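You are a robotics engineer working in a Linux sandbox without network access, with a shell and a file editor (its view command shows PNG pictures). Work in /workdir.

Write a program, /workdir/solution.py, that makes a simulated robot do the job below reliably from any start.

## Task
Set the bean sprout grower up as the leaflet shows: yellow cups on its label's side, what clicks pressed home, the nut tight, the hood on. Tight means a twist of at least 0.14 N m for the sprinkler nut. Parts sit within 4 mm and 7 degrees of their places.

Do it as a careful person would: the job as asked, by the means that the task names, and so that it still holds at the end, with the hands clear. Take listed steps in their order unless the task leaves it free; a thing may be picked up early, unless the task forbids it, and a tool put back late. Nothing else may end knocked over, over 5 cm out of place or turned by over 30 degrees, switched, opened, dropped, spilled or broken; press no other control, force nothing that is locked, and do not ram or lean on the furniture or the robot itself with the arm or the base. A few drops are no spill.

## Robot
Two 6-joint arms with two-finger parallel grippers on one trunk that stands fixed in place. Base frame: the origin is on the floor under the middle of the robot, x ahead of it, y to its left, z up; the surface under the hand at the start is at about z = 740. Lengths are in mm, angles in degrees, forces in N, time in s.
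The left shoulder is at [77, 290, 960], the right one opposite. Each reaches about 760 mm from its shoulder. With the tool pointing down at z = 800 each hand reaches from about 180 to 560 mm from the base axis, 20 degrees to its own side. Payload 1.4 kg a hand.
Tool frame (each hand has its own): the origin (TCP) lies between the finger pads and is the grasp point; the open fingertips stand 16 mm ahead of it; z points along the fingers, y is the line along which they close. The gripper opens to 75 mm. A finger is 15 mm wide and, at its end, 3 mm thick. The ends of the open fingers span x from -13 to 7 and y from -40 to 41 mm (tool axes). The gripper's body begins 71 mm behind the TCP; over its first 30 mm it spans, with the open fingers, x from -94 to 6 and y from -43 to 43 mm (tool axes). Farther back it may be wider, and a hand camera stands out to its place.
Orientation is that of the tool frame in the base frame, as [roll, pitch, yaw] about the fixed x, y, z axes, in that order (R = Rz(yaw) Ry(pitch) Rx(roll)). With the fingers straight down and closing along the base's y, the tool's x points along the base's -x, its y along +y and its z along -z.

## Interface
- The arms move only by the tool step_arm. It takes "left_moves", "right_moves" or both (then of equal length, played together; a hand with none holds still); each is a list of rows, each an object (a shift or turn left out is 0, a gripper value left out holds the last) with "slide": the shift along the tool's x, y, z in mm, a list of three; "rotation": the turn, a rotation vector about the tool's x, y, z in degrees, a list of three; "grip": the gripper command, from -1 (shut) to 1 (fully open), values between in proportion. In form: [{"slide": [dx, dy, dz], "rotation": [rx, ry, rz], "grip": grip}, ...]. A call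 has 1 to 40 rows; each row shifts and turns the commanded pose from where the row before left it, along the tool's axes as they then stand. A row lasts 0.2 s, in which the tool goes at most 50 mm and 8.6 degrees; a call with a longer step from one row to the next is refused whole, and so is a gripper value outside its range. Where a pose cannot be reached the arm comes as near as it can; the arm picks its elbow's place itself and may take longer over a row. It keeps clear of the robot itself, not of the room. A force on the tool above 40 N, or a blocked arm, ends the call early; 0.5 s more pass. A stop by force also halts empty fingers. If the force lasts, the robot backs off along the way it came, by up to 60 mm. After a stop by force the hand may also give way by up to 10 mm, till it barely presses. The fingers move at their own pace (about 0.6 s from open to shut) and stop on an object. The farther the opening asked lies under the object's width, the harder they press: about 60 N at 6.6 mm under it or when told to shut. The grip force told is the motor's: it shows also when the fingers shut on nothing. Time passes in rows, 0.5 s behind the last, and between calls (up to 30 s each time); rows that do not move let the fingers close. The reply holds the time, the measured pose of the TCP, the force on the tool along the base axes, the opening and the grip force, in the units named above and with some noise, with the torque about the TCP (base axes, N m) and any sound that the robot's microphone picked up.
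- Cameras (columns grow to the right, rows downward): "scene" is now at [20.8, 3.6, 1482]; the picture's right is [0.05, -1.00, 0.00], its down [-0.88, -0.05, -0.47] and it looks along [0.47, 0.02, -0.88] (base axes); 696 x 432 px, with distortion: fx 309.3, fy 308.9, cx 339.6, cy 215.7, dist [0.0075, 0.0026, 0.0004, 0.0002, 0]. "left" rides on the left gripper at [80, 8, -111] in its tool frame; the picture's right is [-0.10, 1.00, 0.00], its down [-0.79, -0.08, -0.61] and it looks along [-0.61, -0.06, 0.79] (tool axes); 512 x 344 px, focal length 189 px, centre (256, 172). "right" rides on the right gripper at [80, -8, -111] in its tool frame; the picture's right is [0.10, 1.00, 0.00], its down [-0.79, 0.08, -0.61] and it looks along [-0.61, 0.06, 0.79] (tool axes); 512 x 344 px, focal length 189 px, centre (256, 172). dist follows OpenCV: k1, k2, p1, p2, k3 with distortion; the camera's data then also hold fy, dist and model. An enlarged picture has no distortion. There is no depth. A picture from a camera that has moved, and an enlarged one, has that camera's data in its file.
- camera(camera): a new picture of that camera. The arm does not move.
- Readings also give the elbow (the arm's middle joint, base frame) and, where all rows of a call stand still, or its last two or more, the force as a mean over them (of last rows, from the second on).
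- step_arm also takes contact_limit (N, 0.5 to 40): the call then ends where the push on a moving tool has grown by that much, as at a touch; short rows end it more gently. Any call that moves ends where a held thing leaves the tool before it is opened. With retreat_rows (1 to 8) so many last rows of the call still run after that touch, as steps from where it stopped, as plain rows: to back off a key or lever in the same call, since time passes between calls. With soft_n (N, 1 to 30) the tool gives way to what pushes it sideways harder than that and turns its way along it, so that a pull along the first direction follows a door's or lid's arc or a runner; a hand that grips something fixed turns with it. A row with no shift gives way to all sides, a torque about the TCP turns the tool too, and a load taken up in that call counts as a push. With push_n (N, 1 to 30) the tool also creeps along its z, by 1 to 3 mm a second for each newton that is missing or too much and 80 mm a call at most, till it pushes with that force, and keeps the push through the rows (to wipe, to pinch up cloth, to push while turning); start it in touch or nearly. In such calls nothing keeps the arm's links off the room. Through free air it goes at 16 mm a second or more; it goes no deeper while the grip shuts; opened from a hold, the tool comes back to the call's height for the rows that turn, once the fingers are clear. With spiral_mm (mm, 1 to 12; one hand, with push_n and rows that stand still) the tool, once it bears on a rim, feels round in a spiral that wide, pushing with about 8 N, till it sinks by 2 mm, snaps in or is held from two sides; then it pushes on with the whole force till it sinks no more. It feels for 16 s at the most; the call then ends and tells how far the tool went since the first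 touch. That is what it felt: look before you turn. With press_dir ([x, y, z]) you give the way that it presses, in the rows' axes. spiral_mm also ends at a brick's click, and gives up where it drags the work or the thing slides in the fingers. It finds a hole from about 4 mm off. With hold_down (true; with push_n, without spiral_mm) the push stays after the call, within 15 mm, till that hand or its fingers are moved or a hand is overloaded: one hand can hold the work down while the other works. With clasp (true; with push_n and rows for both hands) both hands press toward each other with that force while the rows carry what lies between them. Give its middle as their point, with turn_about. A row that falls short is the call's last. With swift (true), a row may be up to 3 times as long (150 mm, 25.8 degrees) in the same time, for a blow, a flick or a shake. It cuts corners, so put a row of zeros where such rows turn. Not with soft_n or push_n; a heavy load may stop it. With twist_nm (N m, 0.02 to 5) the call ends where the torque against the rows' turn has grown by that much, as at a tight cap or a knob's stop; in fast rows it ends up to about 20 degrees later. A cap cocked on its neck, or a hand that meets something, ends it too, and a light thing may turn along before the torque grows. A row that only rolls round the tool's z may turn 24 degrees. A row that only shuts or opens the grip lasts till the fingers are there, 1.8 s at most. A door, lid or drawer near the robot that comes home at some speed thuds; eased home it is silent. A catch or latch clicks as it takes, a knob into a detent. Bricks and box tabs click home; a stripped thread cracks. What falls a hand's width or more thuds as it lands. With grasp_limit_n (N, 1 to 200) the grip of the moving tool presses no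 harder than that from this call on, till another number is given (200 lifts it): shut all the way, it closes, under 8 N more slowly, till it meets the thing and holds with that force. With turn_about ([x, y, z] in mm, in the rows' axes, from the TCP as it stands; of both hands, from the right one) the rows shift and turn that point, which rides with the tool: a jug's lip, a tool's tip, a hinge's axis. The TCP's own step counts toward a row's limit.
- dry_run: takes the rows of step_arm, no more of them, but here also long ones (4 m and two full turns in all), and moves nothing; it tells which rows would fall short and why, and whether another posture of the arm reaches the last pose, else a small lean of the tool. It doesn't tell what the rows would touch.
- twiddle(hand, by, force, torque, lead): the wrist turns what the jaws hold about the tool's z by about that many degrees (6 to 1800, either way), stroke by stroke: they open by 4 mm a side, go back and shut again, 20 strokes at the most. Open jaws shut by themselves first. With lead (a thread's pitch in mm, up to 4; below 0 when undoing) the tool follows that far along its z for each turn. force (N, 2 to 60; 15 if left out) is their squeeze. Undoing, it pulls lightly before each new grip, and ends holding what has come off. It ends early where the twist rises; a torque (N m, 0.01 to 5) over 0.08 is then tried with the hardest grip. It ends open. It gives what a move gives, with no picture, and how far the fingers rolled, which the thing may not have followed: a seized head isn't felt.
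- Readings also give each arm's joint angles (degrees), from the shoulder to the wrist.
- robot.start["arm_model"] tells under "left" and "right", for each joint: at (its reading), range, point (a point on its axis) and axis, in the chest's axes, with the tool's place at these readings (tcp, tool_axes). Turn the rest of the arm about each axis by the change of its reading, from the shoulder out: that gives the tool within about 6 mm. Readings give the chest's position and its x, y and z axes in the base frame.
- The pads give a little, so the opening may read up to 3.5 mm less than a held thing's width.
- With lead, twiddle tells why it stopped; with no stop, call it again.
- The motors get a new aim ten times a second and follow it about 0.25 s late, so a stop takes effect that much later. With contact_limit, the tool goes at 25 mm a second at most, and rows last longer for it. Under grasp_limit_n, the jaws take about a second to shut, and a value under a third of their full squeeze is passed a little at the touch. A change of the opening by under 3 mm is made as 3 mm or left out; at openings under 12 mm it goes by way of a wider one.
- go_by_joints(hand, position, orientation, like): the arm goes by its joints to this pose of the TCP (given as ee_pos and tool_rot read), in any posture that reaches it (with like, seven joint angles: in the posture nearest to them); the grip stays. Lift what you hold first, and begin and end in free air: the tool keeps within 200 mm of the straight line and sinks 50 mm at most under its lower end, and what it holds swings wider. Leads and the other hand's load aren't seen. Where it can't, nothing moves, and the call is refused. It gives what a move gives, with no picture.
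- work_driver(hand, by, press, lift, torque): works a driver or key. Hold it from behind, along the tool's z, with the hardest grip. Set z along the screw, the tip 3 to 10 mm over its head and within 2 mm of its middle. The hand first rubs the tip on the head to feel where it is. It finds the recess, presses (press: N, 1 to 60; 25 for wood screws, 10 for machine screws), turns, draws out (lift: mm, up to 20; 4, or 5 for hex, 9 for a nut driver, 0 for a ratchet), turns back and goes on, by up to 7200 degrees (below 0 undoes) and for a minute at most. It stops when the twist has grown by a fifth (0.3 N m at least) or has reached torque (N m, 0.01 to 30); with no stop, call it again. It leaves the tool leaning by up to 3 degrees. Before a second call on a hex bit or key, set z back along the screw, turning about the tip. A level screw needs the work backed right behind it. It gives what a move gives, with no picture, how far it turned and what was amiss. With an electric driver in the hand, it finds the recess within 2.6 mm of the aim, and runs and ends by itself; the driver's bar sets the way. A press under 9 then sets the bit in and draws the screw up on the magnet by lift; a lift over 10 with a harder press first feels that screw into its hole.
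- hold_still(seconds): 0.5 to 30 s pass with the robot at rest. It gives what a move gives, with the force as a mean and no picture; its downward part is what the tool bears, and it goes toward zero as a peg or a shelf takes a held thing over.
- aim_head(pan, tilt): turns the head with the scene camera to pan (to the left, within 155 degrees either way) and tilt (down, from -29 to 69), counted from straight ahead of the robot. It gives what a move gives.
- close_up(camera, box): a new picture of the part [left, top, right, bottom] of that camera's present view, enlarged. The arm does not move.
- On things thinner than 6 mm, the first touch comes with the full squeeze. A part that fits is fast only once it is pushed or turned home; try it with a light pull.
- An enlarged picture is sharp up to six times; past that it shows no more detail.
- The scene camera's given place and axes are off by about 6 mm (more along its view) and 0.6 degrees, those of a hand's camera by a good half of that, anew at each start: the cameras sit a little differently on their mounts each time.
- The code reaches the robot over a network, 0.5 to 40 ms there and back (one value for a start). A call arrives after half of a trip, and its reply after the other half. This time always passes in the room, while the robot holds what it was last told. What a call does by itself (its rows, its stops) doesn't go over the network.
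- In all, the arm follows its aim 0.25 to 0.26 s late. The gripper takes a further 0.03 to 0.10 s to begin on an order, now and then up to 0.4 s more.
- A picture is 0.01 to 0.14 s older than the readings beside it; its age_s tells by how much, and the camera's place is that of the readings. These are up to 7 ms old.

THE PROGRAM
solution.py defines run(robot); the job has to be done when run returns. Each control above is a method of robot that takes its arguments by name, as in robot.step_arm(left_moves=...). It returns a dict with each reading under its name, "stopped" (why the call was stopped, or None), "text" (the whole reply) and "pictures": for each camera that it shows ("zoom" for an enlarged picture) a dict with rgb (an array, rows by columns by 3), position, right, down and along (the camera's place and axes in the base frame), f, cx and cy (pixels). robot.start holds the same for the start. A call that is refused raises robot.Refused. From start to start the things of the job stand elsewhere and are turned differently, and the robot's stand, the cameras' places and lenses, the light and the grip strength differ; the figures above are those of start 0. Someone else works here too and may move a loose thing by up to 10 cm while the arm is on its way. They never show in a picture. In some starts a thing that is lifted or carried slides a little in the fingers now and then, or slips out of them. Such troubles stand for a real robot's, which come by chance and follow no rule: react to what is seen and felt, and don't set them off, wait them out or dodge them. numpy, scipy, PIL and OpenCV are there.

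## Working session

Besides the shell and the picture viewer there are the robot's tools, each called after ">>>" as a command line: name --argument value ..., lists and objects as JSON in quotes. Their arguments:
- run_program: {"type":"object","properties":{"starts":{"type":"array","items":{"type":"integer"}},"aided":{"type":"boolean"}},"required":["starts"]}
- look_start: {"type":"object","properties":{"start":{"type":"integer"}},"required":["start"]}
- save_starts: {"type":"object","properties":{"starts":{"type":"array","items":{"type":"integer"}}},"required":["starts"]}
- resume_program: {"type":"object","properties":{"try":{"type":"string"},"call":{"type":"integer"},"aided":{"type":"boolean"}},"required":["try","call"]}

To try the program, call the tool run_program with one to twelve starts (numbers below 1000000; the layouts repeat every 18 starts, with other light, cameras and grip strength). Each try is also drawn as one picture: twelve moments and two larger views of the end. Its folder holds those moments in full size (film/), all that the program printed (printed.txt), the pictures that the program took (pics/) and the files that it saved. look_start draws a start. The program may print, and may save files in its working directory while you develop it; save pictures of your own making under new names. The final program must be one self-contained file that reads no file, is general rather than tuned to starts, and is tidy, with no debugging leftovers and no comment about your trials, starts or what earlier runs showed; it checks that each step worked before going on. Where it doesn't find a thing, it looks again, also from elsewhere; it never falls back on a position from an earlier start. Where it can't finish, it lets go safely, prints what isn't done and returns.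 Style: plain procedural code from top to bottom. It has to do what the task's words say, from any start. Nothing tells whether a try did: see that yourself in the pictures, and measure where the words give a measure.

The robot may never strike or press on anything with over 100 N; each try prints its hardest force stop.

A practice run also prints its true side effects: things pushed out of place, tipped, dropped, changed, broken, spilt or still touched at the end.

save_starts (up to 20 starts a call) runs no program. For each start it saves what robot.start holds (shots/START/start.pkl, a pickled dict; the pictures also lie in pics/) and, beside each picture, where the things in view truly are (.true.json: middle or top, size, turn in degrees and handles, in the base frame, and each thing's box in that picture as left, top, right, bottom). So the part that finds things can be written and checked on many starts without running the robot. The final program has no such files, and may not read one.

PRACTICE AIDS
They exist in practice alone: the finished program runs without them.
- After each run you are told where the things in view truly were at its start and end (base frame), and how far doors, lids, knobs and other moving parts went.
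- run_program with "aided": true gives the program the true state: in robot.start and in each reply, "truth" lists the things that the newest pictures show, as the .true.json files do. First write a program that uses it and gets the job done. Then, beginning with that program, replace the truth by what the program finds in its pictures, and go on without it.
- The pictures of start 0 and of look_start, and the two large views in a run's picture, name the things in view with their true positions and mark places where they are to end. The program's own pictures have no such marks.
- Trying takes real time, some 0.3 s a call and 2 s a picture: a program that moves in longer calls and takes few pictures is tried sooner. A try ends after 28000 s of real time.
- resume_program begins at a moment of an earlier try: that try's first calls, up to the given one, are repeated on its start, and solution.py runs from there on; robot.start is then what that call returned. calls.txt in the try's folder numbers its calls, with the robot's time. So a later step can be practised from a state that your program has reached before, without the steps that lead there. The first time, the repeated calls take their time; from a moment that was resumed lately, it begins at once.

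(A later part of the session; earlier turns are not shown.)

View /tmp/a.png

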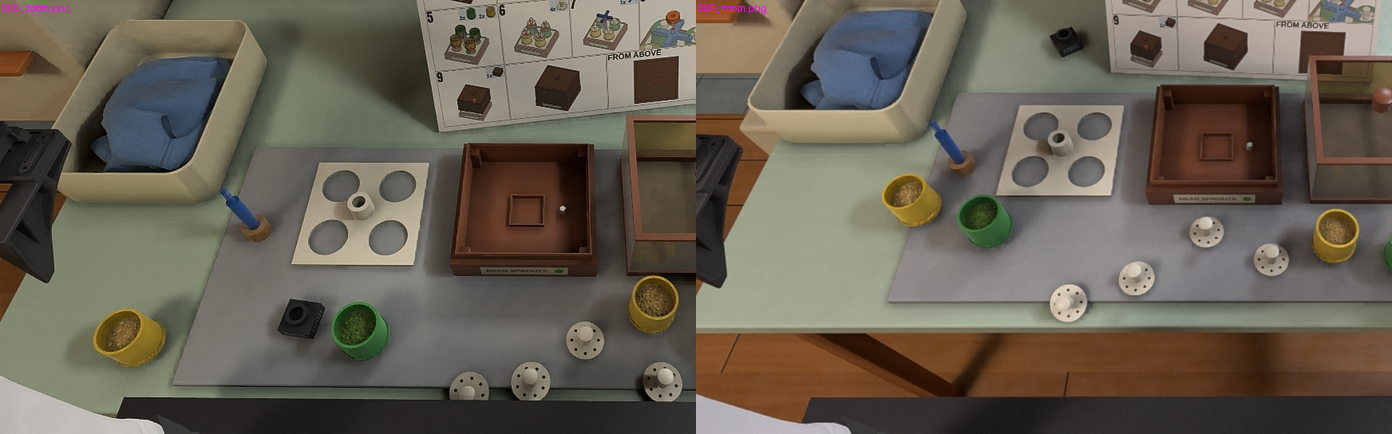

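```bash
cd /workdir && cat build.sh && wc -l src/* dev/*.py && cat src/1_kin.py src/2_vis.py
```

```text
#!/bin/sh
# usage: build.sh [extra python appended]
cd /workdir
cat src/1_kin.py src/2_vis.py src/3_parts.py src/4_arm.py src/5_look.py ${SURVEY:-dev/truthsurvey.py} src/7_job.py dev/hooks.py > solution.py
echo "STOP = ${STOP:-99}" >> solution.py
for f in "$@"; do cat $f >> solution.py; done
python3 -c "import solution"
if [ -n "$STATE" ]; then echo "STATE = '$(base64 -w0 $STATE)'" >> solution.py; fi
   120 src/1_kin.py
   226 src/2_vis.py
   116 src/3_parts.py
   242 src/4_arm.py
   136 src/5_look.py
   404 src/7_job.py
    33 dev/an1.py
    34 dev/an2.py
     7 dev/c1.py
    22 dev/c2.py
    25 dev/c3.py
    29 dev/c4.py
    22 dev/c5.py
    10 dev/c6.py
    15 dev/c7.py
     3 dev/c8.py
    32 dev/e2.py
    50 dev/e3.py
    33 dev/e4.py
    19 dev/e5.py
     5 dev/env.py
    27 dev/f1.py
    31 dev/f2.py
    11 dev/h1.py
    18 dev/h2.py
    18 dev/h3.py
    23 dev/h4.py
    60 dev/hooks.py
   120 dev/kin.py
    14 dev/mont.py
    63 dev/mot0.py
    18 dev/r1.py
     9 dev/s0.py
    33 dev/s1.py
    27 dev/s2.py
    35 dev/s3.py
    31 dev/shapes0.py
     8 dev/sub.py
     7 dev/t.py
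   106 dev/tools.py
    15 dev/truthsurvey.py
   224 dev/vis.py
    32 dev/x1.py
  2513 total
import numpy as np
import cv2
from scipy.spatial.transform import Rotation

# ---------------------------------------------------------------- poses (mm, degrees)

def turn(axis, deg):
    """Rotation matrices about x, y or z (axis 0, 1, 2), for one angle or an array of them."""
    a = np.radians(np.asarray(deg, float))
    R = np.zeros(a.shape + (3, 3))
    i, j = (axis + 1) % 3, (axis + 2) % 3
    R[..., axis, axis] = 1
    R[..., i, i] = R[..., j, j] = np.cos(a)
    R[..., j, i] = np.sin(a)
    R[..., i, j] = -np.sin(a)
    return R


def frame(p=(0, 0, 0), R=np.eye(3)):
    p, R = np.asarray(p, float), np.asarray(R, float)
    T = np.zeros(np.broadcast_shapes(p.shape[:-1], R.shape[:-2]) + (4, 4))
    T[..., :3, :3], T[..., :3, 3], T[..., 3, 3] = R, p, 1
    return T


def inv(T):
    return np.linalg.inv(T)


def apply(T, points):
    return np.asarray(points, float) @ T[:3, :3].T + T[:3, 3]


def unit(v):
    v = np.asarray(v, float)
    return v / np.maximum(np.linalg.norm(v, axis=-1, keepdims=True), 1e-12)


def rotvec(R):
    return Rotation.from_matrix(R).as_rotvec(degrees=True)


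def rotmat(w):
    return Rotation.from_rotvec(np.array(w, float), degrees=True).as_matrix()


def shifted(T, d):
    return frame(T[..., :3, 3] + d, T[..., :3, :3])


def between(A, B, shares):
    """Poses on the straight way from A to B."""
    s = np.asarray(shares, float)[:, None]
    w = rotvec(A[:3, :3].T @ B[:3, :3])
    return frame(A[:3, 3] + s * (B[:3, 3] - A[:3, 3]), A[:3, :3] @ rotmat(s * w))


def tool_pose(p, yaw, lean):
    """Fingers down and closing level; lean > 0 tips them away from the hand's camera."""
    return frame(p, turn(2, yaw) @ turn(1, 180 - np.asarray(lean, float)))


# ---------------------------------------------------------------- the arms' kinematics

SIDE = {'left': 1, 'right': -1}
UPPER_ARM, FOREARM, WRIST_DROP = 264.0, np.array([245.0, 0, 60.0]), 74.0
WRIST_TO_TCP = np.array([43.8, 0, 166.25])
JOINT_LOW = np.array([-140, -88, 2, -88, -88, -118.0])
JOINT_HIGH = np.array([140, 118, 175, 88, 88, 118.0])


def shoulder(hand):
    return np.array([60.2, 0.1 + 300 * SIDE[hand], 960.0])


def chain(hand, q):
    """The tool's pose, and a point on and the direction of each joint's axis."""
    q = np.asarray(q, float)
    R1 = turn(2, q[..., 0])
    R4 = R1 @ turn(1, q[..., 1] + q[..., 2] + q[..., 3] - 180)
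    R5 = R4 @ turn(0, q[..., 4])
    R = R5 @ turn(2, q[..., 5]) @ turn(1, 180)
    p2 = shoulder(hand) + 20 * R1[..., 0]
    p3 = p2 + UPPER_ARM * (R1 @ turn(1, q[..., 1]))[..., 2]
    p4 = p3 + R1 @ turn(1, q[..., 1] + q[..., 2] - 90) @ FOREARM
    p5 = p4 - WRIST_DROP * R4[..., 2]
    points = np.stack([shoulder(hand) + 0 * p2, p2, p3, p4, p5, p5], -2)
    axes = np.stack([R1[..., 2], R1[..., 1], R1[..., 1], R1[..., 1], R4[..., 0], R5[..., 2]], -2)
    return frame(p5 + R @ WRIST_TO_TCP, R), points, axes


def forward(hand, q):
    return chain(hand, q)[0]


def jacobian(hand, q, point):
    """Motion of a point that rides with the tool (mm) and the tool's turn (rad), per radian of each joint."""
    _, points, axes = chain(hand, q)
    return np.vstack([np.cross(axes, point - points).T, axes.T])


def inverse(hand, T):
    """Joint angles for tool poses, and the degrees that are left to the nearest limit (below 0: out of reach)."""
    R = T[..., :3, :3] @ turn(1, 180)
    w = T[..., :3, 3] - T[..., :3, :3] @ WRIST_TO_TCP - shoulder(hand)
    q1 = np.degrees(np.arctan2(w[..., 1], w[..., 0]))
    R = turn(2, -q1) @ R
    pitch = np.arctan2(R[..., 0, 2], R[..., 2, 2])
    q5 = np.degrees(np.arcsin(np.clip(-R[..., 1, 2], -1, 1)))
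    q6 = np.degrees(np.arctan2(R[..., 1, 0], R[..., 1, 1]))
    out = np.hypot(w[..., 0], w[..., 1]) - 20 + WRIST_DROP * np.sin(pitch)
    up = w[..., 2] + WRIST_DROP * np.cos(pitch)
    fore, span = np.linalg.norm(FOREARM), np.hypot(out, up)
    bend = np.arccos(np.clip((span ** 2 - UPPER_ARM ** 2 - fore ** 2) / (2 * UPPER_ARM * fore), -1, 1))
    q2 = np.degrees(np.arctan2(out, up) - np.arctan2(fore * np.sin(bend), UPPER_ARM + fore * np.cos(bend)))
    q3 = np.degrees(bend + np.arctan2(FOREARM[2], FOREARM[0]))
    q = np.stack([q1, q2, q3, np.degrees(pitch) + 180 - q2 - q3, q5, q6], -1)
    room = np.minimum(q - JOINT_LOW, JOINT_HIGH - q).min(-1)
    return q, np.minimum(room, np.where(bend > 0, np.degrees(bend) - 10, UPPER_ARM + fore - span - 10))

# ---------------------------------------------------------------- shapes and their edges

def loft(rings, smooth=False):
    """The skin over closed rings of points: its triangles, and its edges with the normals on both sides."""
    A = np.asarray(rings, float)
    B = np.roll(A, -1, 1)
    normal = unit(np.cross(B[1:] - A[:-1], A[1:] - B[:-1]))
    around = np.stack([A[1:-1], B[1:-1], normal[:-1], normal[1:]], 2).reshape(-1, 4, 3)
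    along = np.stack([A[:-1], A[1:], np.roll(normal, 1, 1), normal], 2).reshape(-1, 4, 3)
    edges = np.concatenate([around, along])
    cosine = (edges[:, 2] * edges[:, 3]).sum(1)
    faces = np.concatenate([np.stack(t, 2).reshape(-1, 3, 3) for t in ((A[:-1], B[:-1], B[1:]), (A[:-1], B[1:], A[1:]))])
    faces = faces[np.linalg.norm(np.cross(faces[:, 1] - faces[:, 0], faces[:, 2] - faces[:, 0]), axis=1) > 1e-6]
    keep = cosine < 0.9999
    return dict(faces=faces, edges=edges[keep], sharp=(cosine[keep] < 0.87) & (not smooth))


def ring(r, z, sides=32, at=(0, 0), phase=0):
    a = np.radians(phase + np.arange(sides) * 360 / sides)
    return np.c_[at[0] + r * np.cos(a), at[1] + r * np.sin(a), np.full(sides, z)]


def oblong(x, y, z, at=(0, 0), per_side=1):
    corners = np.array([[x, y, 0], [-x, y, 0], [-x, -y, 0], [x, -y, 0], [x, y, 0]]) + [at[0], at[1], z]
    return np.concatenate([np.linspace(a, b, per_side, endpoint=False) for a, b in zip(corners, corners[1:])])


def lathe(profile, smooth=False, **how):
    return loft([ring(r, z, **how) for r, z in profile], smooth)


def square(profile, at=(0, 0)):
    return loft([oblong(r, r, z, at) for r, z in profile])


def block(x, y, low, high, at=(0, 0)):
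    return loft([oblong(0, 0, low, at), oblong(x, y, low, at), oblong(x, y, high, at), oblong(0, 0, high, at)])


def join(*shapes):
    return {key: np.concatenate([s[key] for s in shapes]) for key in ('faces', 'edges', 'sharp')}


def moved(shape, T):
    edges = shape['edges'] @ T[:3, :3].T
    edges[:, :2] += T[:3, 3]
    return dict(faces=apply(T, shape['faces']), edges=edges, sharp=shape['sharp'])


# ---------------------------------------------------------------- fitting shapes to pictures

def make_view(picture, pose=None):
    """A picture with its camera's pose (as told, unless a better one is given)."""
    rgb = picture['rgb']
    if pose is None:
        axes = np.array([picture[k] for k in ('right', 'down', 'along')]).T
        pose = frame(picture['position'], Rotation.from_matrix(axes).as_matrix())
    tone = cv2.GaussianBlur(rgb.astype(np.float32) + 24, (0, 0), 0.8)
    return dict(rgb=rgb, tone=tone, pose=pose, f=picture['f'], size=np.array(rgb.shape[1::-1]),
                centre=np.array([picture['cx'], picture['cy']]) - 0.5)


def pixels(view, points):
    """Where points, given in the camera's frame, show."""
    return view['centre'] + view['f'] * points[..., :2] / np.maximum(points[..., 2:], 1.0)


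def hidden(points, faces, slack=0.6):
    """Which points lie behind the triangles (all in the camera's frame)."""
    a, b, c = faces[:, 0], faces[:, 1], faces[:, 2]
    normal = np.cross(b - a, c - a)
    offset = (normal * a).sum(1)
    rays, corners = (p[..., :2] / np.maximum(p[..., 2:], 1.0) for p in (points, faces))
    aside = (corners.min(1) > rays.max(0, initial=-9)) | (corners.max(1) < rays.min(0, initial=9))
    a, b, c, normal, offset = (v[(offset < 0) & ~aside.any(1)] for v in (a, b, c, normal, offset))
    inside = np.ones((len(points), len(a)), bool)
    for u, v in ((a, b), (b, c), (c, a)):
        inside &= points @ np.cross(u, v).T <= 0
    behind = (points @ normal.T - offset) / np.linalg.norm(normal, axis=1) < -0.05
    reach = 1 - slack / np.linalg.norm(points, axis=1, keepdims=True)
    return (inside & behind & (reach * (points @ normal.T) < offset)).any(1)


def edge_points(view, shape, T, blockers=None, count=400, margin=-3):
    """Points on the edges that the camera sees, and the edges' directions, in the shape's frame."""
    C = inv(view['pose']) @ T
    edges = shape['edges']
    to_eye = inv(C)[:3, 3] - (edges[:, 0] + edges[:, 1]) / 2
    front = (edges[:, 2:] * to_eye[:, None]).sum(2) > 0
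    index = np.flatnonzero((front[:, 0] != front[:, 1]) | (shape['sharp'] & front.any(1)))
    length = np.linalg.norm(edges[index, 1] - edges[index, 0], axis=1) / np.linalg.norm(to_eye[index], axis=1)
    ends = np.cumsum(length)
    at = (np.arange(4 * count) + 0.5) * ends[-1] / (4 * count)
    k = np.searchsorted(ends, at)
    index, share = index[k], 1 - (ends[k] - at) / length[k]
    step = edges[index, 1] - edges[index, 0]
    points = edges[index, 0] + share[:, None] * step
    seen = apply(C, points)
    uv = pixels(view, seen)
    keep = np.flatnonzero((seen[:, 2] > 15) & (uv > -margin).all(1) & (uv < view['size'] + margin).all(1))
    faces = apply(C, shape['faces'])
    if blockers is not None:
        faces = np.concatenate([faces, apply(inv(view['pose']), blockers)])
    shown = []
    for some in (keep[0::4], keep[2::4], keep[1::2]):
        if len(shown) < 0.6 * count:
            shown += list(some[~hidden(seen[some], faces)])
    keep = np.array(shown, int)
    return points[keep], unit(step[keep])


def edge_normals(view, seen, directions):
    uv = pixels(view, seen)
    tangent = unit(pixels(view, seen + 0.1 * directions) - uv)
    return uv, np.c_[-tangent[:, 1], tangent[:, 0]]


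def find_edges(view, uv, normal, span):
    """For each point, the offset (pixels) of the likeliest edge along its normal, and that edge's weight."""
    steps = np.arange(-span - 2, span + 3)
    tangent = np.c_[normal[:, 1], -normal[:, 0]]
    profile = 0
    for side in (-2, 0, 2):
        at = (uv + side * tangent)[:, None] + steps[:, None] * normal[:, None]
        profile = profile + cv2.remap(view['tone'], at.astype(np.float32), None, cv2.INTER_LINEAR,
                                      borderMode=cv2.BORDER_REPLICATE) / 3
    rise = profile[:, 2:] - profile[:, :-2]
    contrast = np.linalg.norm(rise / profile[:, 1:-1], axis=2)[:, 1:-1]
    slope = np.linalg.norm(rise, axis=2)
    before, here, after = slope[:, :-2], slope[:, 1:-1], slope[:, 2:]
    offset = steps[2:-2] + np.clip(0.5 * (after - before) / np.maximum(2 * here - before - after, 1e-6), -0.5, 0.5)
    weight = np.where((here >= before) & (here >= after), contrast ** 2 / (contrast ** 2 + 0.07 ** 2), 0)
    if span <= 4:
        # an edge in the picture belongs to the nearest of the shape's edges that run side by side
        apart = uv - uv[:, None]
        across, lengthwise = (apart * normal[:, None]).sum(2), (apart * tangent[:, None]).sum(2)
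        beside = (np.abs(normal @ normal.T) > 0.97) & (np.abs(lengthwise) < 12)
        beside &= np.abs(across) > 1.2 + 0.1 * np.abs(lengthwise)
        low = np.where(beside & (across < 0), across, -99).max(1, keepdims=True)
        high = np.where(beside & (across > 0), across, 99).min(1, keepdims=True)
        weight = weight * (offset > low / 2) * (offset < high / 2)
    best = (weight * np.exp(-(offset / span) ** 2)).argmax(1)[:, None]
    return np.take_along_axis(offset, best, 1)[:, 0], np.take_along_axis(weight, best, 1)[:, 0]


def refine(views, shape, T, doubt, blockers=None, spans=(10, 7, 5, 3, 2, 2), prior=None, count=400):
    """Pull the pose T onto the edges in the views. doubt: its spread along and about its own axes.

    Gives the pose, the share of the edges that were found, and the pose's information matrix."""
    prior = T if prior is None else prior
    stiff = np.diag(1 / np.asarray(doubt, float) ** 2)
    for n, span in enumerate(spans):
        if n % 2 == 0:
            samples = [edge_points(v, shape, T, blockers, count) for v in views]
        rows, offsets, weights = [], [], []
        for view, (points, directions) in zip(views, samples):
            if len(points) < 5:
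                continue
            C = inv(view['pose']) @ T
            seen = apply(C, points)
            uv, normal = edge_normals(view, seen, directions @ C[:3, :3].T)
            offset, weight = find_edges(view, uv, normal, span)
            pull = view['f'] / seen[:, 2:] * np.c_[normal, -(normal * seen[:, :2]).sum(1) / seen[:, 2]] @ C[:3, :3]
            rows.append(np.c_[pull, np.radians(np.cross(points, pull))])
            offsets.append(offset)
            weights.append(weight)
        if not rows:
            return T, 0.0, stiff
        J, offset, weight = np.concatenate(rows), np.concatenate(offsets), np.concatenate(weights)
        D = inv(T) @ prior
        back = np.r_[D[:3, 3], rotvec(D[:3, :3])]
        step = np.zeros(6)
        for width in (0.7 * span, 0.4 * span, 0.3 * span):
            w = 0.3 * weight / (1 + ((offset - J @ step) / width) ** 2) ** 2
            info = J.T @ (w[:, None] * J)
            step = np.linalg.solve(info + stiff, J.T @ (w * offset) + stiff @ back)
        T = T @ frame(step[:3], rotmat(step[3:]))
    return T, float(np.mean(weight * np.exp(-((offset - J @ step) / 1.2) ** 2))), info


def edge_maps(view, blur):
    """Per direction, how near each pixel is to an edge of that direction."""
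    if ('maps', blur) not in view:
        gx, gy = (cv2.Sobel(np.log(view['tone']), cv2.CV_32F, d, 1 - d) / 4 for d in (1, 0))
        xx, yy, xy = (gx * gx).sum(2), (gy * gy).sum(2), (gx * gy).sum(2)
        power = xx + yy
        angle = np.arctan2(2 * xy, xx - yy)
        strength = power / (power + 0.09 ** 2) * np.hypot(2 * xy, xx - yy) / (power + 1e-9)
        maps = []
        for k in range(12):
            m = (strength * np.maximum(np.cos(angle - k * np.pi / 6), 0) ** 4).astype(np.float32)
            m = cv2.dilate(m, np.ones((blur, blur), np.uint8))
            m = cv2.GaussianBlur(m, (0, 0), 0.5 * blur) - 0.7 * cv2.blur(m, (8 * blur + 1, 8 * blur + 1))
            maps.append(np.pad(m, 1, constant_values=0.1))
        view['maps', blur] = np.array(maps)
    return view['maps', blur]


def slide(view, shape, T, reach, blur=4, blockers=None, count=120):
    """Slide the shape across the line of sight, by up to reach mm, to where its edges fit best."""
    C = inv(view['pose']) @ T
    scale = view['f'] / max(C[2, 3], 40.0)
    radius = min(reach * scale, 260)
    points, directions = edge_points(view, shape, T, blockers, count, margin=0.3 * radius)
    if len(points) < 5:
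        return T, 0.0
    seen = apply(C, points)
    uv, normal = edge_normals(view, seen, directions @ C[:3, :3].T)
    kind = np.round(np.arctan2(normal[:, 1], normal[:, 0]) * 12 / np.pi).astype(int) % 12
    line = np.arange(-(radius // blur), radius // blur + 1) * blur
    shifts = np.stack(np.meshgrid(line, line), -1).reshape(-1, 2)
    shifts = shifts[np.linalg.norm(shifts, axis=1) <= radius]
    depth = np.median(seen[:, 2])
    at = np.clip(uv + shifts[:, None] * (depth / seen[:, 2:]) + 1.5, 0, view['size'] + 1).astype(int)
    score = edge_maps(view, blur)[kind, at[..., 1], at[..., 0]].mean(1)
    best = score.argmax()
    return shifted(T, view['pose'][:3, :2] @ shifts[best] * depth / view['f']), float(score[best])


def locate(view, shape, guesses, reach, doubt, blockers=None, keep=3, blur=4):
    """The best fit that starts from any of the guesses."""
    found = sorted((slide(view, shape, T, reach, blur, blockers) for T in guesses), key=lambda r: -r[1])
    fits = [refine([view], shape, T, doubt, blockers, (2 * blur, 2 * blur, 6, 4, 3, 3, 2, 2), count=250)
            for T, _ in found[:keep]]
    return max(fits, key=lambda r: r[1])
```

```bash
cd /workdir && cat src/3_parts.py src/5_look.py
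```

```text
# ---------------------------------------------------------------- the parts (origin: middle of the underside)

CORNERS = [(1, 1), (1, -1), (-1, 1), (-1, -1)]
QUARTERS = [frame(R=turn(2, a)) for a in (0, 90, 180, 270)]
BAR = np.array([(5.8, 4), (4.75, 5), (-4.75, 5), (-5.8, 4), (-5.8, -4), (-4.75, -5), (4.75, -5), (5.8, -4)])
SPOKE = loft([np.c_[np.full(8, x), size * BAR + [0, 5]] for x, size in ((11.5, 1), (44, 1), (45, 0.8), (45, 0))], True)
SHAPES = {
    'robot': block(151, 433, 700, 850),
    'board': block(169, 408.4, -9.5, 0),
    'tank': join(square([(0, 0), (92, 0), (92, 37), (85, 37), (85, 48.3), (83.4, 51), (82, 51), (82, 6), (0, 6)]),
                 square([(25, 6), (23.6, 6), (23.6, 13), (21.4, 13), (21.4, 6), (20, 6)]),
                 lathe([(0, 6), (5, 6), (5, 13.7), (3.6, 16.1), (0, 16.1)], at=(0, -48), sides=20),
                 *[block(6, 6, 6, 39.5, (76 * a, 76 * b)) for a, b in CORNERS]),
    'cap': lathe([(4, 8), (5.5, 8), (5.5, 0), (11, 0), (11, 17), (8, 20), (0, 20)]),
    'pump': join(square([(0, 0), (18, 0), (20, 2), (20, 20), (9, 20)]),
                 lathe([(14, 20), (13.1, 20), (13.1, 30), (8.7, 30), (8.7, 18), (0, 18)])),
    'deck': join(square([(78, 0), (79.5, 0), (79.5, 4.5), (78, 4.5)]),
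                 lathe([(16, 4.5), (15, 4.5), (15, 30), (8.5, 30), (8.5, 0)]),
                 *[loft([oblong(39.75, 39.75, 0, (39.75 * a, 39.75 * b), 8), ring(26.1, 0, 32, (40 * a, 40 * b), 45),
                         ring(26.1, 4.5, 32, (40 * a, 40 * b), 45), oblong(39.75, 39.75, 4.5, (39.75 * a, 39.75 * b), 8)])
                   for a, b in CORNERS]),
    'riser': lathe([(0, 0), (8, 0), (8, 82), (3.9, 82), (3.9, 106), (2.9, 107), (0, 107)], sides=24),
    'holder': lathe([(0, 0), (16.1, 0), (16.1, 20), (8.8, 20), (8.8, 0)]),
    'cup': lathe([(0, 0), (23, 0), (25, 11.4), (29.3, 11.4), (29.3, 15.5), (27.3, 15.5), (27.3, 55), (24.1, 55),
                  (24.1, 20), (0, 20)]),
    'weight': join(lathe([(0, 0), (23, 0), (23, 2.5), (0, 2.5)]),
                   lathe([(0, 2.5), (7.1, 2.5), (7.1, 12.6), (9.1, 18.3), (9.1, 27), (5, 30.4), (0, 31)], True, sides=20)),
    'cross': join(lathe([(4.5, 4), (4.5, 0), (13.1, 0), (13.1, 10), (4.5, 10), (4.5, 4)]), *[moved(SPOKE, T) for T in QUARTERS]),
    'nut': join(lathe([(0, 0), (7, 0), (7, 3.6), (15, 3.6), (15, 14.6), (5, 14.6)], sides=10),
                lathe([(5.3, 14.61), (4.3, 14.61), (4.3, 13.6)], sides=20)),
    'hood': join(square([(83, 99.8), (90.5, 99.8), (90.5, 104.8), (81.9, 104.8), (81.9, 99.8), (83, 99.8)]),
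                 square([(88, 0), (90.5, 0), (90.5, 11.8), (86.7, 11.8), (86.7, 0), (88, 0)]),
                 lathe([(0, 105), (12.2, 105), (12.2, 115.5), (14, 119.2), (14, 126.5), (7, 128.4), (0, 129)], True)),
}

# Solids to keep clear of: x, y, bottom, top, half length, half width, corner radius, wall (99: filled)
SOLIDS = {
    'robot': [(0, 0, 0, 860, 163, 445, 0, 999)] + [(60, y, 860, 1015, 61, 61, 61, 99) for y in (300, -300)],
    'table': [(0, 0, -60, 0, 900, 900, 0, 999)],
    'board': [(0, 0, -30, 0, 170, 410, 0, 999)],
    'tank': [(0, 0, 0, 37, 92, 92, 0, 10), (0, 0, 0, 51, 85, 85, 0, 3), (0, 0, 0, 6, 92, 92, 0, 99),
             (0, 0, 0, 13, 23.6, 23.6, 0, 2.2)],
    'cap': [(0, 0, 0, 20, 11, 11, 11, 99)],
    'pump': [(0, 0, 0, 20, 20, 20, 0, 99), (0, 0, 20, 30, 13.1, 13.1, 13.1, 99)],
    'deck': [(0, 0, 0, 4.5, 79.5, 79.5, 0, 99), (0, 0, 0, 30, 15, 15, 15, 99)],
    'riser': [(0, 0, 0, 82, 8, 8, 8, 99), (0, 0, 82, 107, 4, 4, 4, 99)],
    'holder': [(0, 0, 0, 20, 16, 16, 16, 99)],
    'cup': [(0, 0, 0, 55, 27.3, 27.3, 27.3, 3.2), (0, 0, 0, 33, 27.3, 27.3, 27.3, 99)],
    'weight': [(0, 0, 0, 3, 23, 23, 23, 99), (0, 0, 0, 31, 9.1, 9.1, 9.1, 99)],
    'cross': [(0, 0, 0, 10, 45, 5.6, 0, 99), (0, 0, 0, 10, 5.6, 45, 0, 99), (0, 0, 0, 10, 13.2, 13.2, 13.2, 99)],
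    'nut': [(0, 0, 0, 15, 14.3, 14.3, 14.3, 99)],
    'hood': [(0, 0, 0, 105, 90.5, 90.5, 0, 99), (0, 0, 105, 129, 13.9, 13.9, 13.9, 99)],
}

# width: between the pads; tips: height of the fingertips on the part; out: from the part's axis to the pads;
# facets: the turn from one grip to the next; squeeze: N; free: lift that frees it; repeat: turn that leaves it the same;
# entry: how far above its seat it starts to engage; play: how far off it may come down; press: N
PARTS = {
    'cap': dict(width=22, tips=4, out=0, facets=5, squeeze=30, free=10, repeat=5, entry=9.3, play=0.8, press=30),
    'pump': dict(width=26.2, tips=21, out=0, facets=5, squeeze=50, free=10, repeat=90, entry=6.2, play=1.0, press=30),
    'deck': dict(width=30, tips=9, out=0, facets=5, squeeze=50, free=12, repeat=90, entry=11.5, play=1.0, press=3),
    'riser': dict(width=16, tips=55, out=0, facets=5, squeeze=50, free=28, repeat=5, entry=44, play=0.5, press=30),
    'cup': dict(width=54.6, tips=33, out=0, facets=5, squeeze=20, free=10, repeat=5, entry=11.4, play=1.2, press=3),
    'weight': dict(width=18.2, tips=13, out=0, facets=5, squeeze=30, free=10, repeat=5, entry=15, play=0.8, press=3),
    'cross': dict(width=11.2, tips=-1, out=28, facets=90, squeeze=50, free=15, repeat=90, entry=25, play=0.5, press=3),
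    'nut': dict(width=28.5, tips=3, out=0, facets=36, squeeze=30, free=10, repeat=1, entry=7.5, play=0.5, press=3),
    'hood': dict(width=28, tips=112, out=0, facets=5, squeeze=60, free=10, repeat=90, entry=14, play=1.0, press=20),
}

# The fingers' sections: z, far x, outer and inner face (from the pad), near x
FINGER = np.array([(-58, -94, 30, 5, 6), (-45, -65, 20.4, 4, 6), (-30, -45, 14.1, 2, 6), (-15, -28, 7.7, 0.35, 6),
                   (-4.2, -22, 5.5, 0.45, 6), (3, -16, 4.3, 0.25, 6), (11.1, -9, 2.9, 0.35, 6), (16, -7, 2.95, 0.8, 4.2)])


def fingers(width, grow=0.0):
    rings = np.array([[[near + grow, outer + grow, z], [far - grow, inner + 0.5 + grow, z], [far - grow, inner - grow, z],
                       [near - 0.5 + grow, inner - grow, z]] for z, far, outer, inner, near in FINGER[int(grow == 0):]])
    rings = rings + [0, width / 2, grow]
    rings = np.concatenate([rings, np.tile(rings[-1].mean(0), (1, 4, 1))])
    return join(loft(rings, True), loft(rings[:, ::-1] * [1, -1, 1], True))


def hand_balls(hand, width):
    """Balls (x, y, z, radius) that fill the fingers, the gripper, its camera and the wrist."""
    balls = [(-44, 0, -135, 32), (-44, 0, -166, 55), (-44, 0, -240, 50), (90, 9 * SIDE[hand], -121, 17)]
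    balls += [(x, 6 * SIDE[hand], -122, 9) for x in (10, 25, 40, 55, 70)]
    balls += [(x, y, -86, 18) for x in (-80, -56, -32, -8) for y in (-29, 0, 29)]
    for z in (14.2, 9, 3, -4, -12, -22, -33, -45, -58):
        far, outer, near = (np.interp(z, FINGER[:, 0], FINGER[:, k]) for k in (1, 2, 4))
        r = outer / 2 + 0.3
        for x in np.linspace(far + r, near - r, 3 if z > 0 else 4):
            balls += [(x, side * (width / 2 + r), z, r) for side in (1, -1)]
    return np.array(balls)


def part_balls(kind):
    """Small balls on the rims of a part."""
    rims = [oblong(a - 2, b - 2, z, (x, y), 1 + int(max(a, b) / 14)) if corner == 0 else ring(a - 2, z, 8, (x, y))
            for x, y, low, high, a, b, corner, _ in SOLIDS[kind] for z in np.linspace(low + 2, high - 2, 2 + int((high - low) / 40))]
    return np.pad(np.concatenate(rims), ((0, 0), (0, 1)), constant_values=2)


def gaps(poses, balls, things):
    """For each pose of the balls, the least distance to each of the things."""
    points = poses[:, None, :3, 3] + balls[:, :3] @ poses[:, :3, :3].transpose(0, 2, 1)
    least = np.full((len(poses), len(things)), 99.0)
    for k, thing in enumerate(things):
        p = apply(inv(thing['pose']), points)
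        for x, y, low, high, a, b, corner, wall in thing['solids']:
            u, v = np.abs(p[..., 0] - x) - a + corner, np.abs(p[..., 1] - y) - b + corner
            side = np.hypot(np.maximum(u, 0), np.maximum(v, 0)) + np.minimum(np.maximum(u, v), 0) - corner
            side, up = np.maximum(side, -side - wall), np.maximum(p[..., 2] - high, low - p[..., 2])
            gap = np.hypot(np.maximum(side, 0), np.maximum(up, 0)) + np.minimum(np.maximum(side, up), 0)
            least[:, k] = np.minimum(least[:, k], (gap - balls[:, 3]).min(1))
    return least

# ---------------------------------------------------------------- looking with the hand cameras

def close_up(robot, camera, lens, pose, points, margin):
    """An enlarged picture that holds the points with margin mm around them."""
    seen = apply(inv(pose), points)
    seen[:, 2] = np.maximum(seen[:, 2], 30)
    uv, pad, size = pixels(lens, seen), margin * lens['f'] / seen[:, 2:], lens['size']
    low, high = np.clip((uv - pad).min(0), 0, size), np.clip((uv + pad).max(0), 0, size)
    half = size / 2 * max(((high - low) / size).max(), 1 / 6)
    middle = np.clip((low + high) / 2, half, size - half)
    return robot.close_up(camera=camera, box=np.r_[middle - half, middle + half].round().astype(int).tolist())['pictures']['zoom']


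def hand_view(arm, points, margin):
    picture = close_up(arm['robot'], arm['hand'], arm['lens'], tool(arm) @ arm['mount'], points, margin)
    view = make_view(picture)
    arm['q'] = inverse(arm['hand'], view['pose'] @ inv(arm['told_mount']))[0]
    view['pose'] = tool(arm) @ arm['mount']
    return view


def scene_view(points, margin):
    return make_view(close_up(SCENE['robot'], 'scene', SCENE['lens'], SCENE['pose'], points, margin), SCENE['pose'])


def outline(thing):
    return apply(thing['pose'], part_balls(thing['kind'])[:, :3])


def faces_of(things):
    return np.concatenate([np.zeros((0, 3, 3))] + [apply(t['pose'], SHAPES[t['kind']]['faces']) for t in things
                                                   if t['kind'] in SHAPES and t['kind'] != 'board'])


def hand_faces(arm):
    return apply(tool(arm), join(fingers(arm['width'], 0.8), block(50, 52, -101, -58, (-42, 0)))['faces'])


def screens(arm, *wanted):
    """The faces that may hide the wanted things from the hand's camera."""
    if arm['held'] is not None:
        arm['held']['pose'] = tool(arm) @ inv(arm['grip'])
    others = [t for t in THINGS.values() if not any(t is w for w in wanted)
              and (t['kind'] == 'robot' or np.linalg.norm(t['pose'][:3, 3] - tool(arm)[:3, 3]) < 300)]
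    return np.concatenate([hand_faces(arm), faces_of(others)])


def find_mount(arm):
    """Learn from the open fingers where the camera truly sits on the hand."""
    view = hand_view(arm, apply(tool(arm), [[0, -38, 16], [0, 38, 16], [0, 0, -25]]), 10)
    T, score, _ = locate(view, fingers(arm['width']), [tool(arm) @ frame([0, 0, z]) for z in (-4, 0, 4)], 9,
                         [2.5, 2.5, 3, 0.25, 0.25, 0.25])
    show('mount', view, [(fingers(arm['width']), T)], None, score, (inv(tool(arm)) @ T)[:3, 3])  #D
    if score > 0.5:
        arm['mount'] = inv(T) @ view['pose']
    return score > 0.5


def bias_rates(arm, T):
    """How a pose seen by the hand's camera changes with the arm's bias, along and about its own axes."""
    H = np.c_[rates(arm, T[:3, 3]), np.eye(6)[:, :3]]
    return np.vstack([T[:3, :3].T @ H[:3], T[:3, :3].T @ H[3:]])


def sight(arm, view, shape, expected, doubt, blockers, least=0.35):
    """Find a shape in the hand's view near its expected pose, and learn the arm's bias from where it shows."""
    doubt = np.asarray(doubt, float)
    spread = arm['spread'] + np.diag(np.square([0.15, 0.2, 0.2, 0.3, 0.3, 0.3, 0.3, 0.3, 0.3]))
    H = bias_rates(arm, expected)
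    scatter = H @ spread @ H.T + np.diag(doubt ** 2)
    size = np.sqrt(np.diag(scatter))
    draws = np.random.default_rng(0).multivariate_normal(np.zeros(6), scatter, int(np.clip(4 * size.max() ** 2, 6, 40)))
    guesses = [expected] + [expected @ frame(d[:3], rotmat(d[3:])) for d in draws]
    T, score, info = locate(view, shape, guesses, 6 + 2.5 * size[:3].max(), 1.5 * size, blockers, 2 + len(draws) // 8, 5)
    show('sight', view, [(shape, T)], blockers, score, (inv(expected) @ T)[:3, 3], rotvec((inv(expected) @ T)[:3, :3]), size)  #D
    if score < least:
        return None
    miss = inv(expected) @ T
    noise = np.linalg.inv(info + 1e-4 * np.eye(6)) + np.diag(np.square([0.5, 0.5, 0.5, 0.2, 0.2, 0.2]))
    gain = spread @ H.T @ np.linalg.inv(scatter + noise)
    arm['bias'] = arm['bias'] - gain @ np.r_[miss[:3, 3], rotvec(miss[:3, :3])]
    arm['spread'] = spread - gain @ H @ spread
    seen, view['pose'] = inv(view['pose']) @ T, tool(arm) @ arm['mount']
    return view['pose'] @ seen


def fitted():
    return [t for t in THINGS.values() if t['fitted']]


def grower_shape():
    return join(*[moved(SHAPES[t['kind']], inv(THINGS['tank']['pose']) @ t['pose']) for t in fitted()])


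def sight_grower(arm, around, margin=25):
    """Find the tank with all that is in it."""
    tank, group, shape = THINGS['tank'], fitted(), grower_shape()
    for doubt in ([2, 2, 1, 0.2, 0.2, 1], [10, 10, 1, 0.2, 0.2, 5]):
        view = hand_view(arm, around, margin)
        T = sight(arm, view, shape, SCENE['tank'], doubt, screens(arm, *group))
        if T is not None:
            shift = T @ inv(tank['pose'])
            for t in group:
                t['pose'] = shift @ t['pose']
            SCENE['tank'] = frame([T[0, 3], T[1, 3], SCENE['tank'][2, 3]], turn(2, heading(T)))
            return view
    raise Trouble('the tank is not where it was')


def heading(T):
    return np.degrees(np.arctan2(T[1, 0], T[0, 0]))


def check_load(arm):
    """See how the held part sits in the fingers; where it is not as it was, seek it more widely."""
    thing, pads = arm['held'], frame([0, 0, 9])
    shape = moved(SHAPES[thing['kind']], inv(pads) @ inv(arm['grip']))
    axis, best = arm['grip'][2, :3], (None, 0)
    for doubt, count in ((1, 5), (4, 40)):
        arm['held']['pose'] = tool(arm) @ inv(arm['grip'])
        view, blockers = hand_view(arm, outline(thing), 4 + 4 * doubt), screens(arm, thing)
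        draws = np.random.default_rng(0).normal(size=(count, 3)) * doubt * [1.5, 1.5, 0.5]
        guesses = [tool(arm) @ pads @ frame([0, 0, c], turn(1, a) @ rotmat(b * axis)) for a, b, c in [(0, 0, 0), *draws]]
        F, score, info = locate(view, shape, guesses, 4 * doubt, np.array([1, 0.5, 1, 0.7, 2, 1.5]) * doubt, blockers, 2 + doubt)
        slide = inv(tool(arm) @ pads) @ F
        show('load', view, [(shape, F)], blockers, score, slide[:3, 3], rotvec(slide[:3, :3]), np.sqrt(np.diag(np.linalg.inv(info + 1e-2 * np.eye(6)))), arm['width'], DEV['reply'][arm['hand'] + '_finger_force'])  #D
        if score > best[1] + 0.03:
            best = slide, score
        if score > 0.55:
            break
    if best[1] < 0.3:
        raise Trouble('the %s is not seen in the fingers' % thing['name'])
    arm['grip'] = arm['grip'] @ pads @ inv(best[0]) @ inv(pads)
    thing['pose'] = tool(arm) @ inv(arm['grip'])
    return view
```

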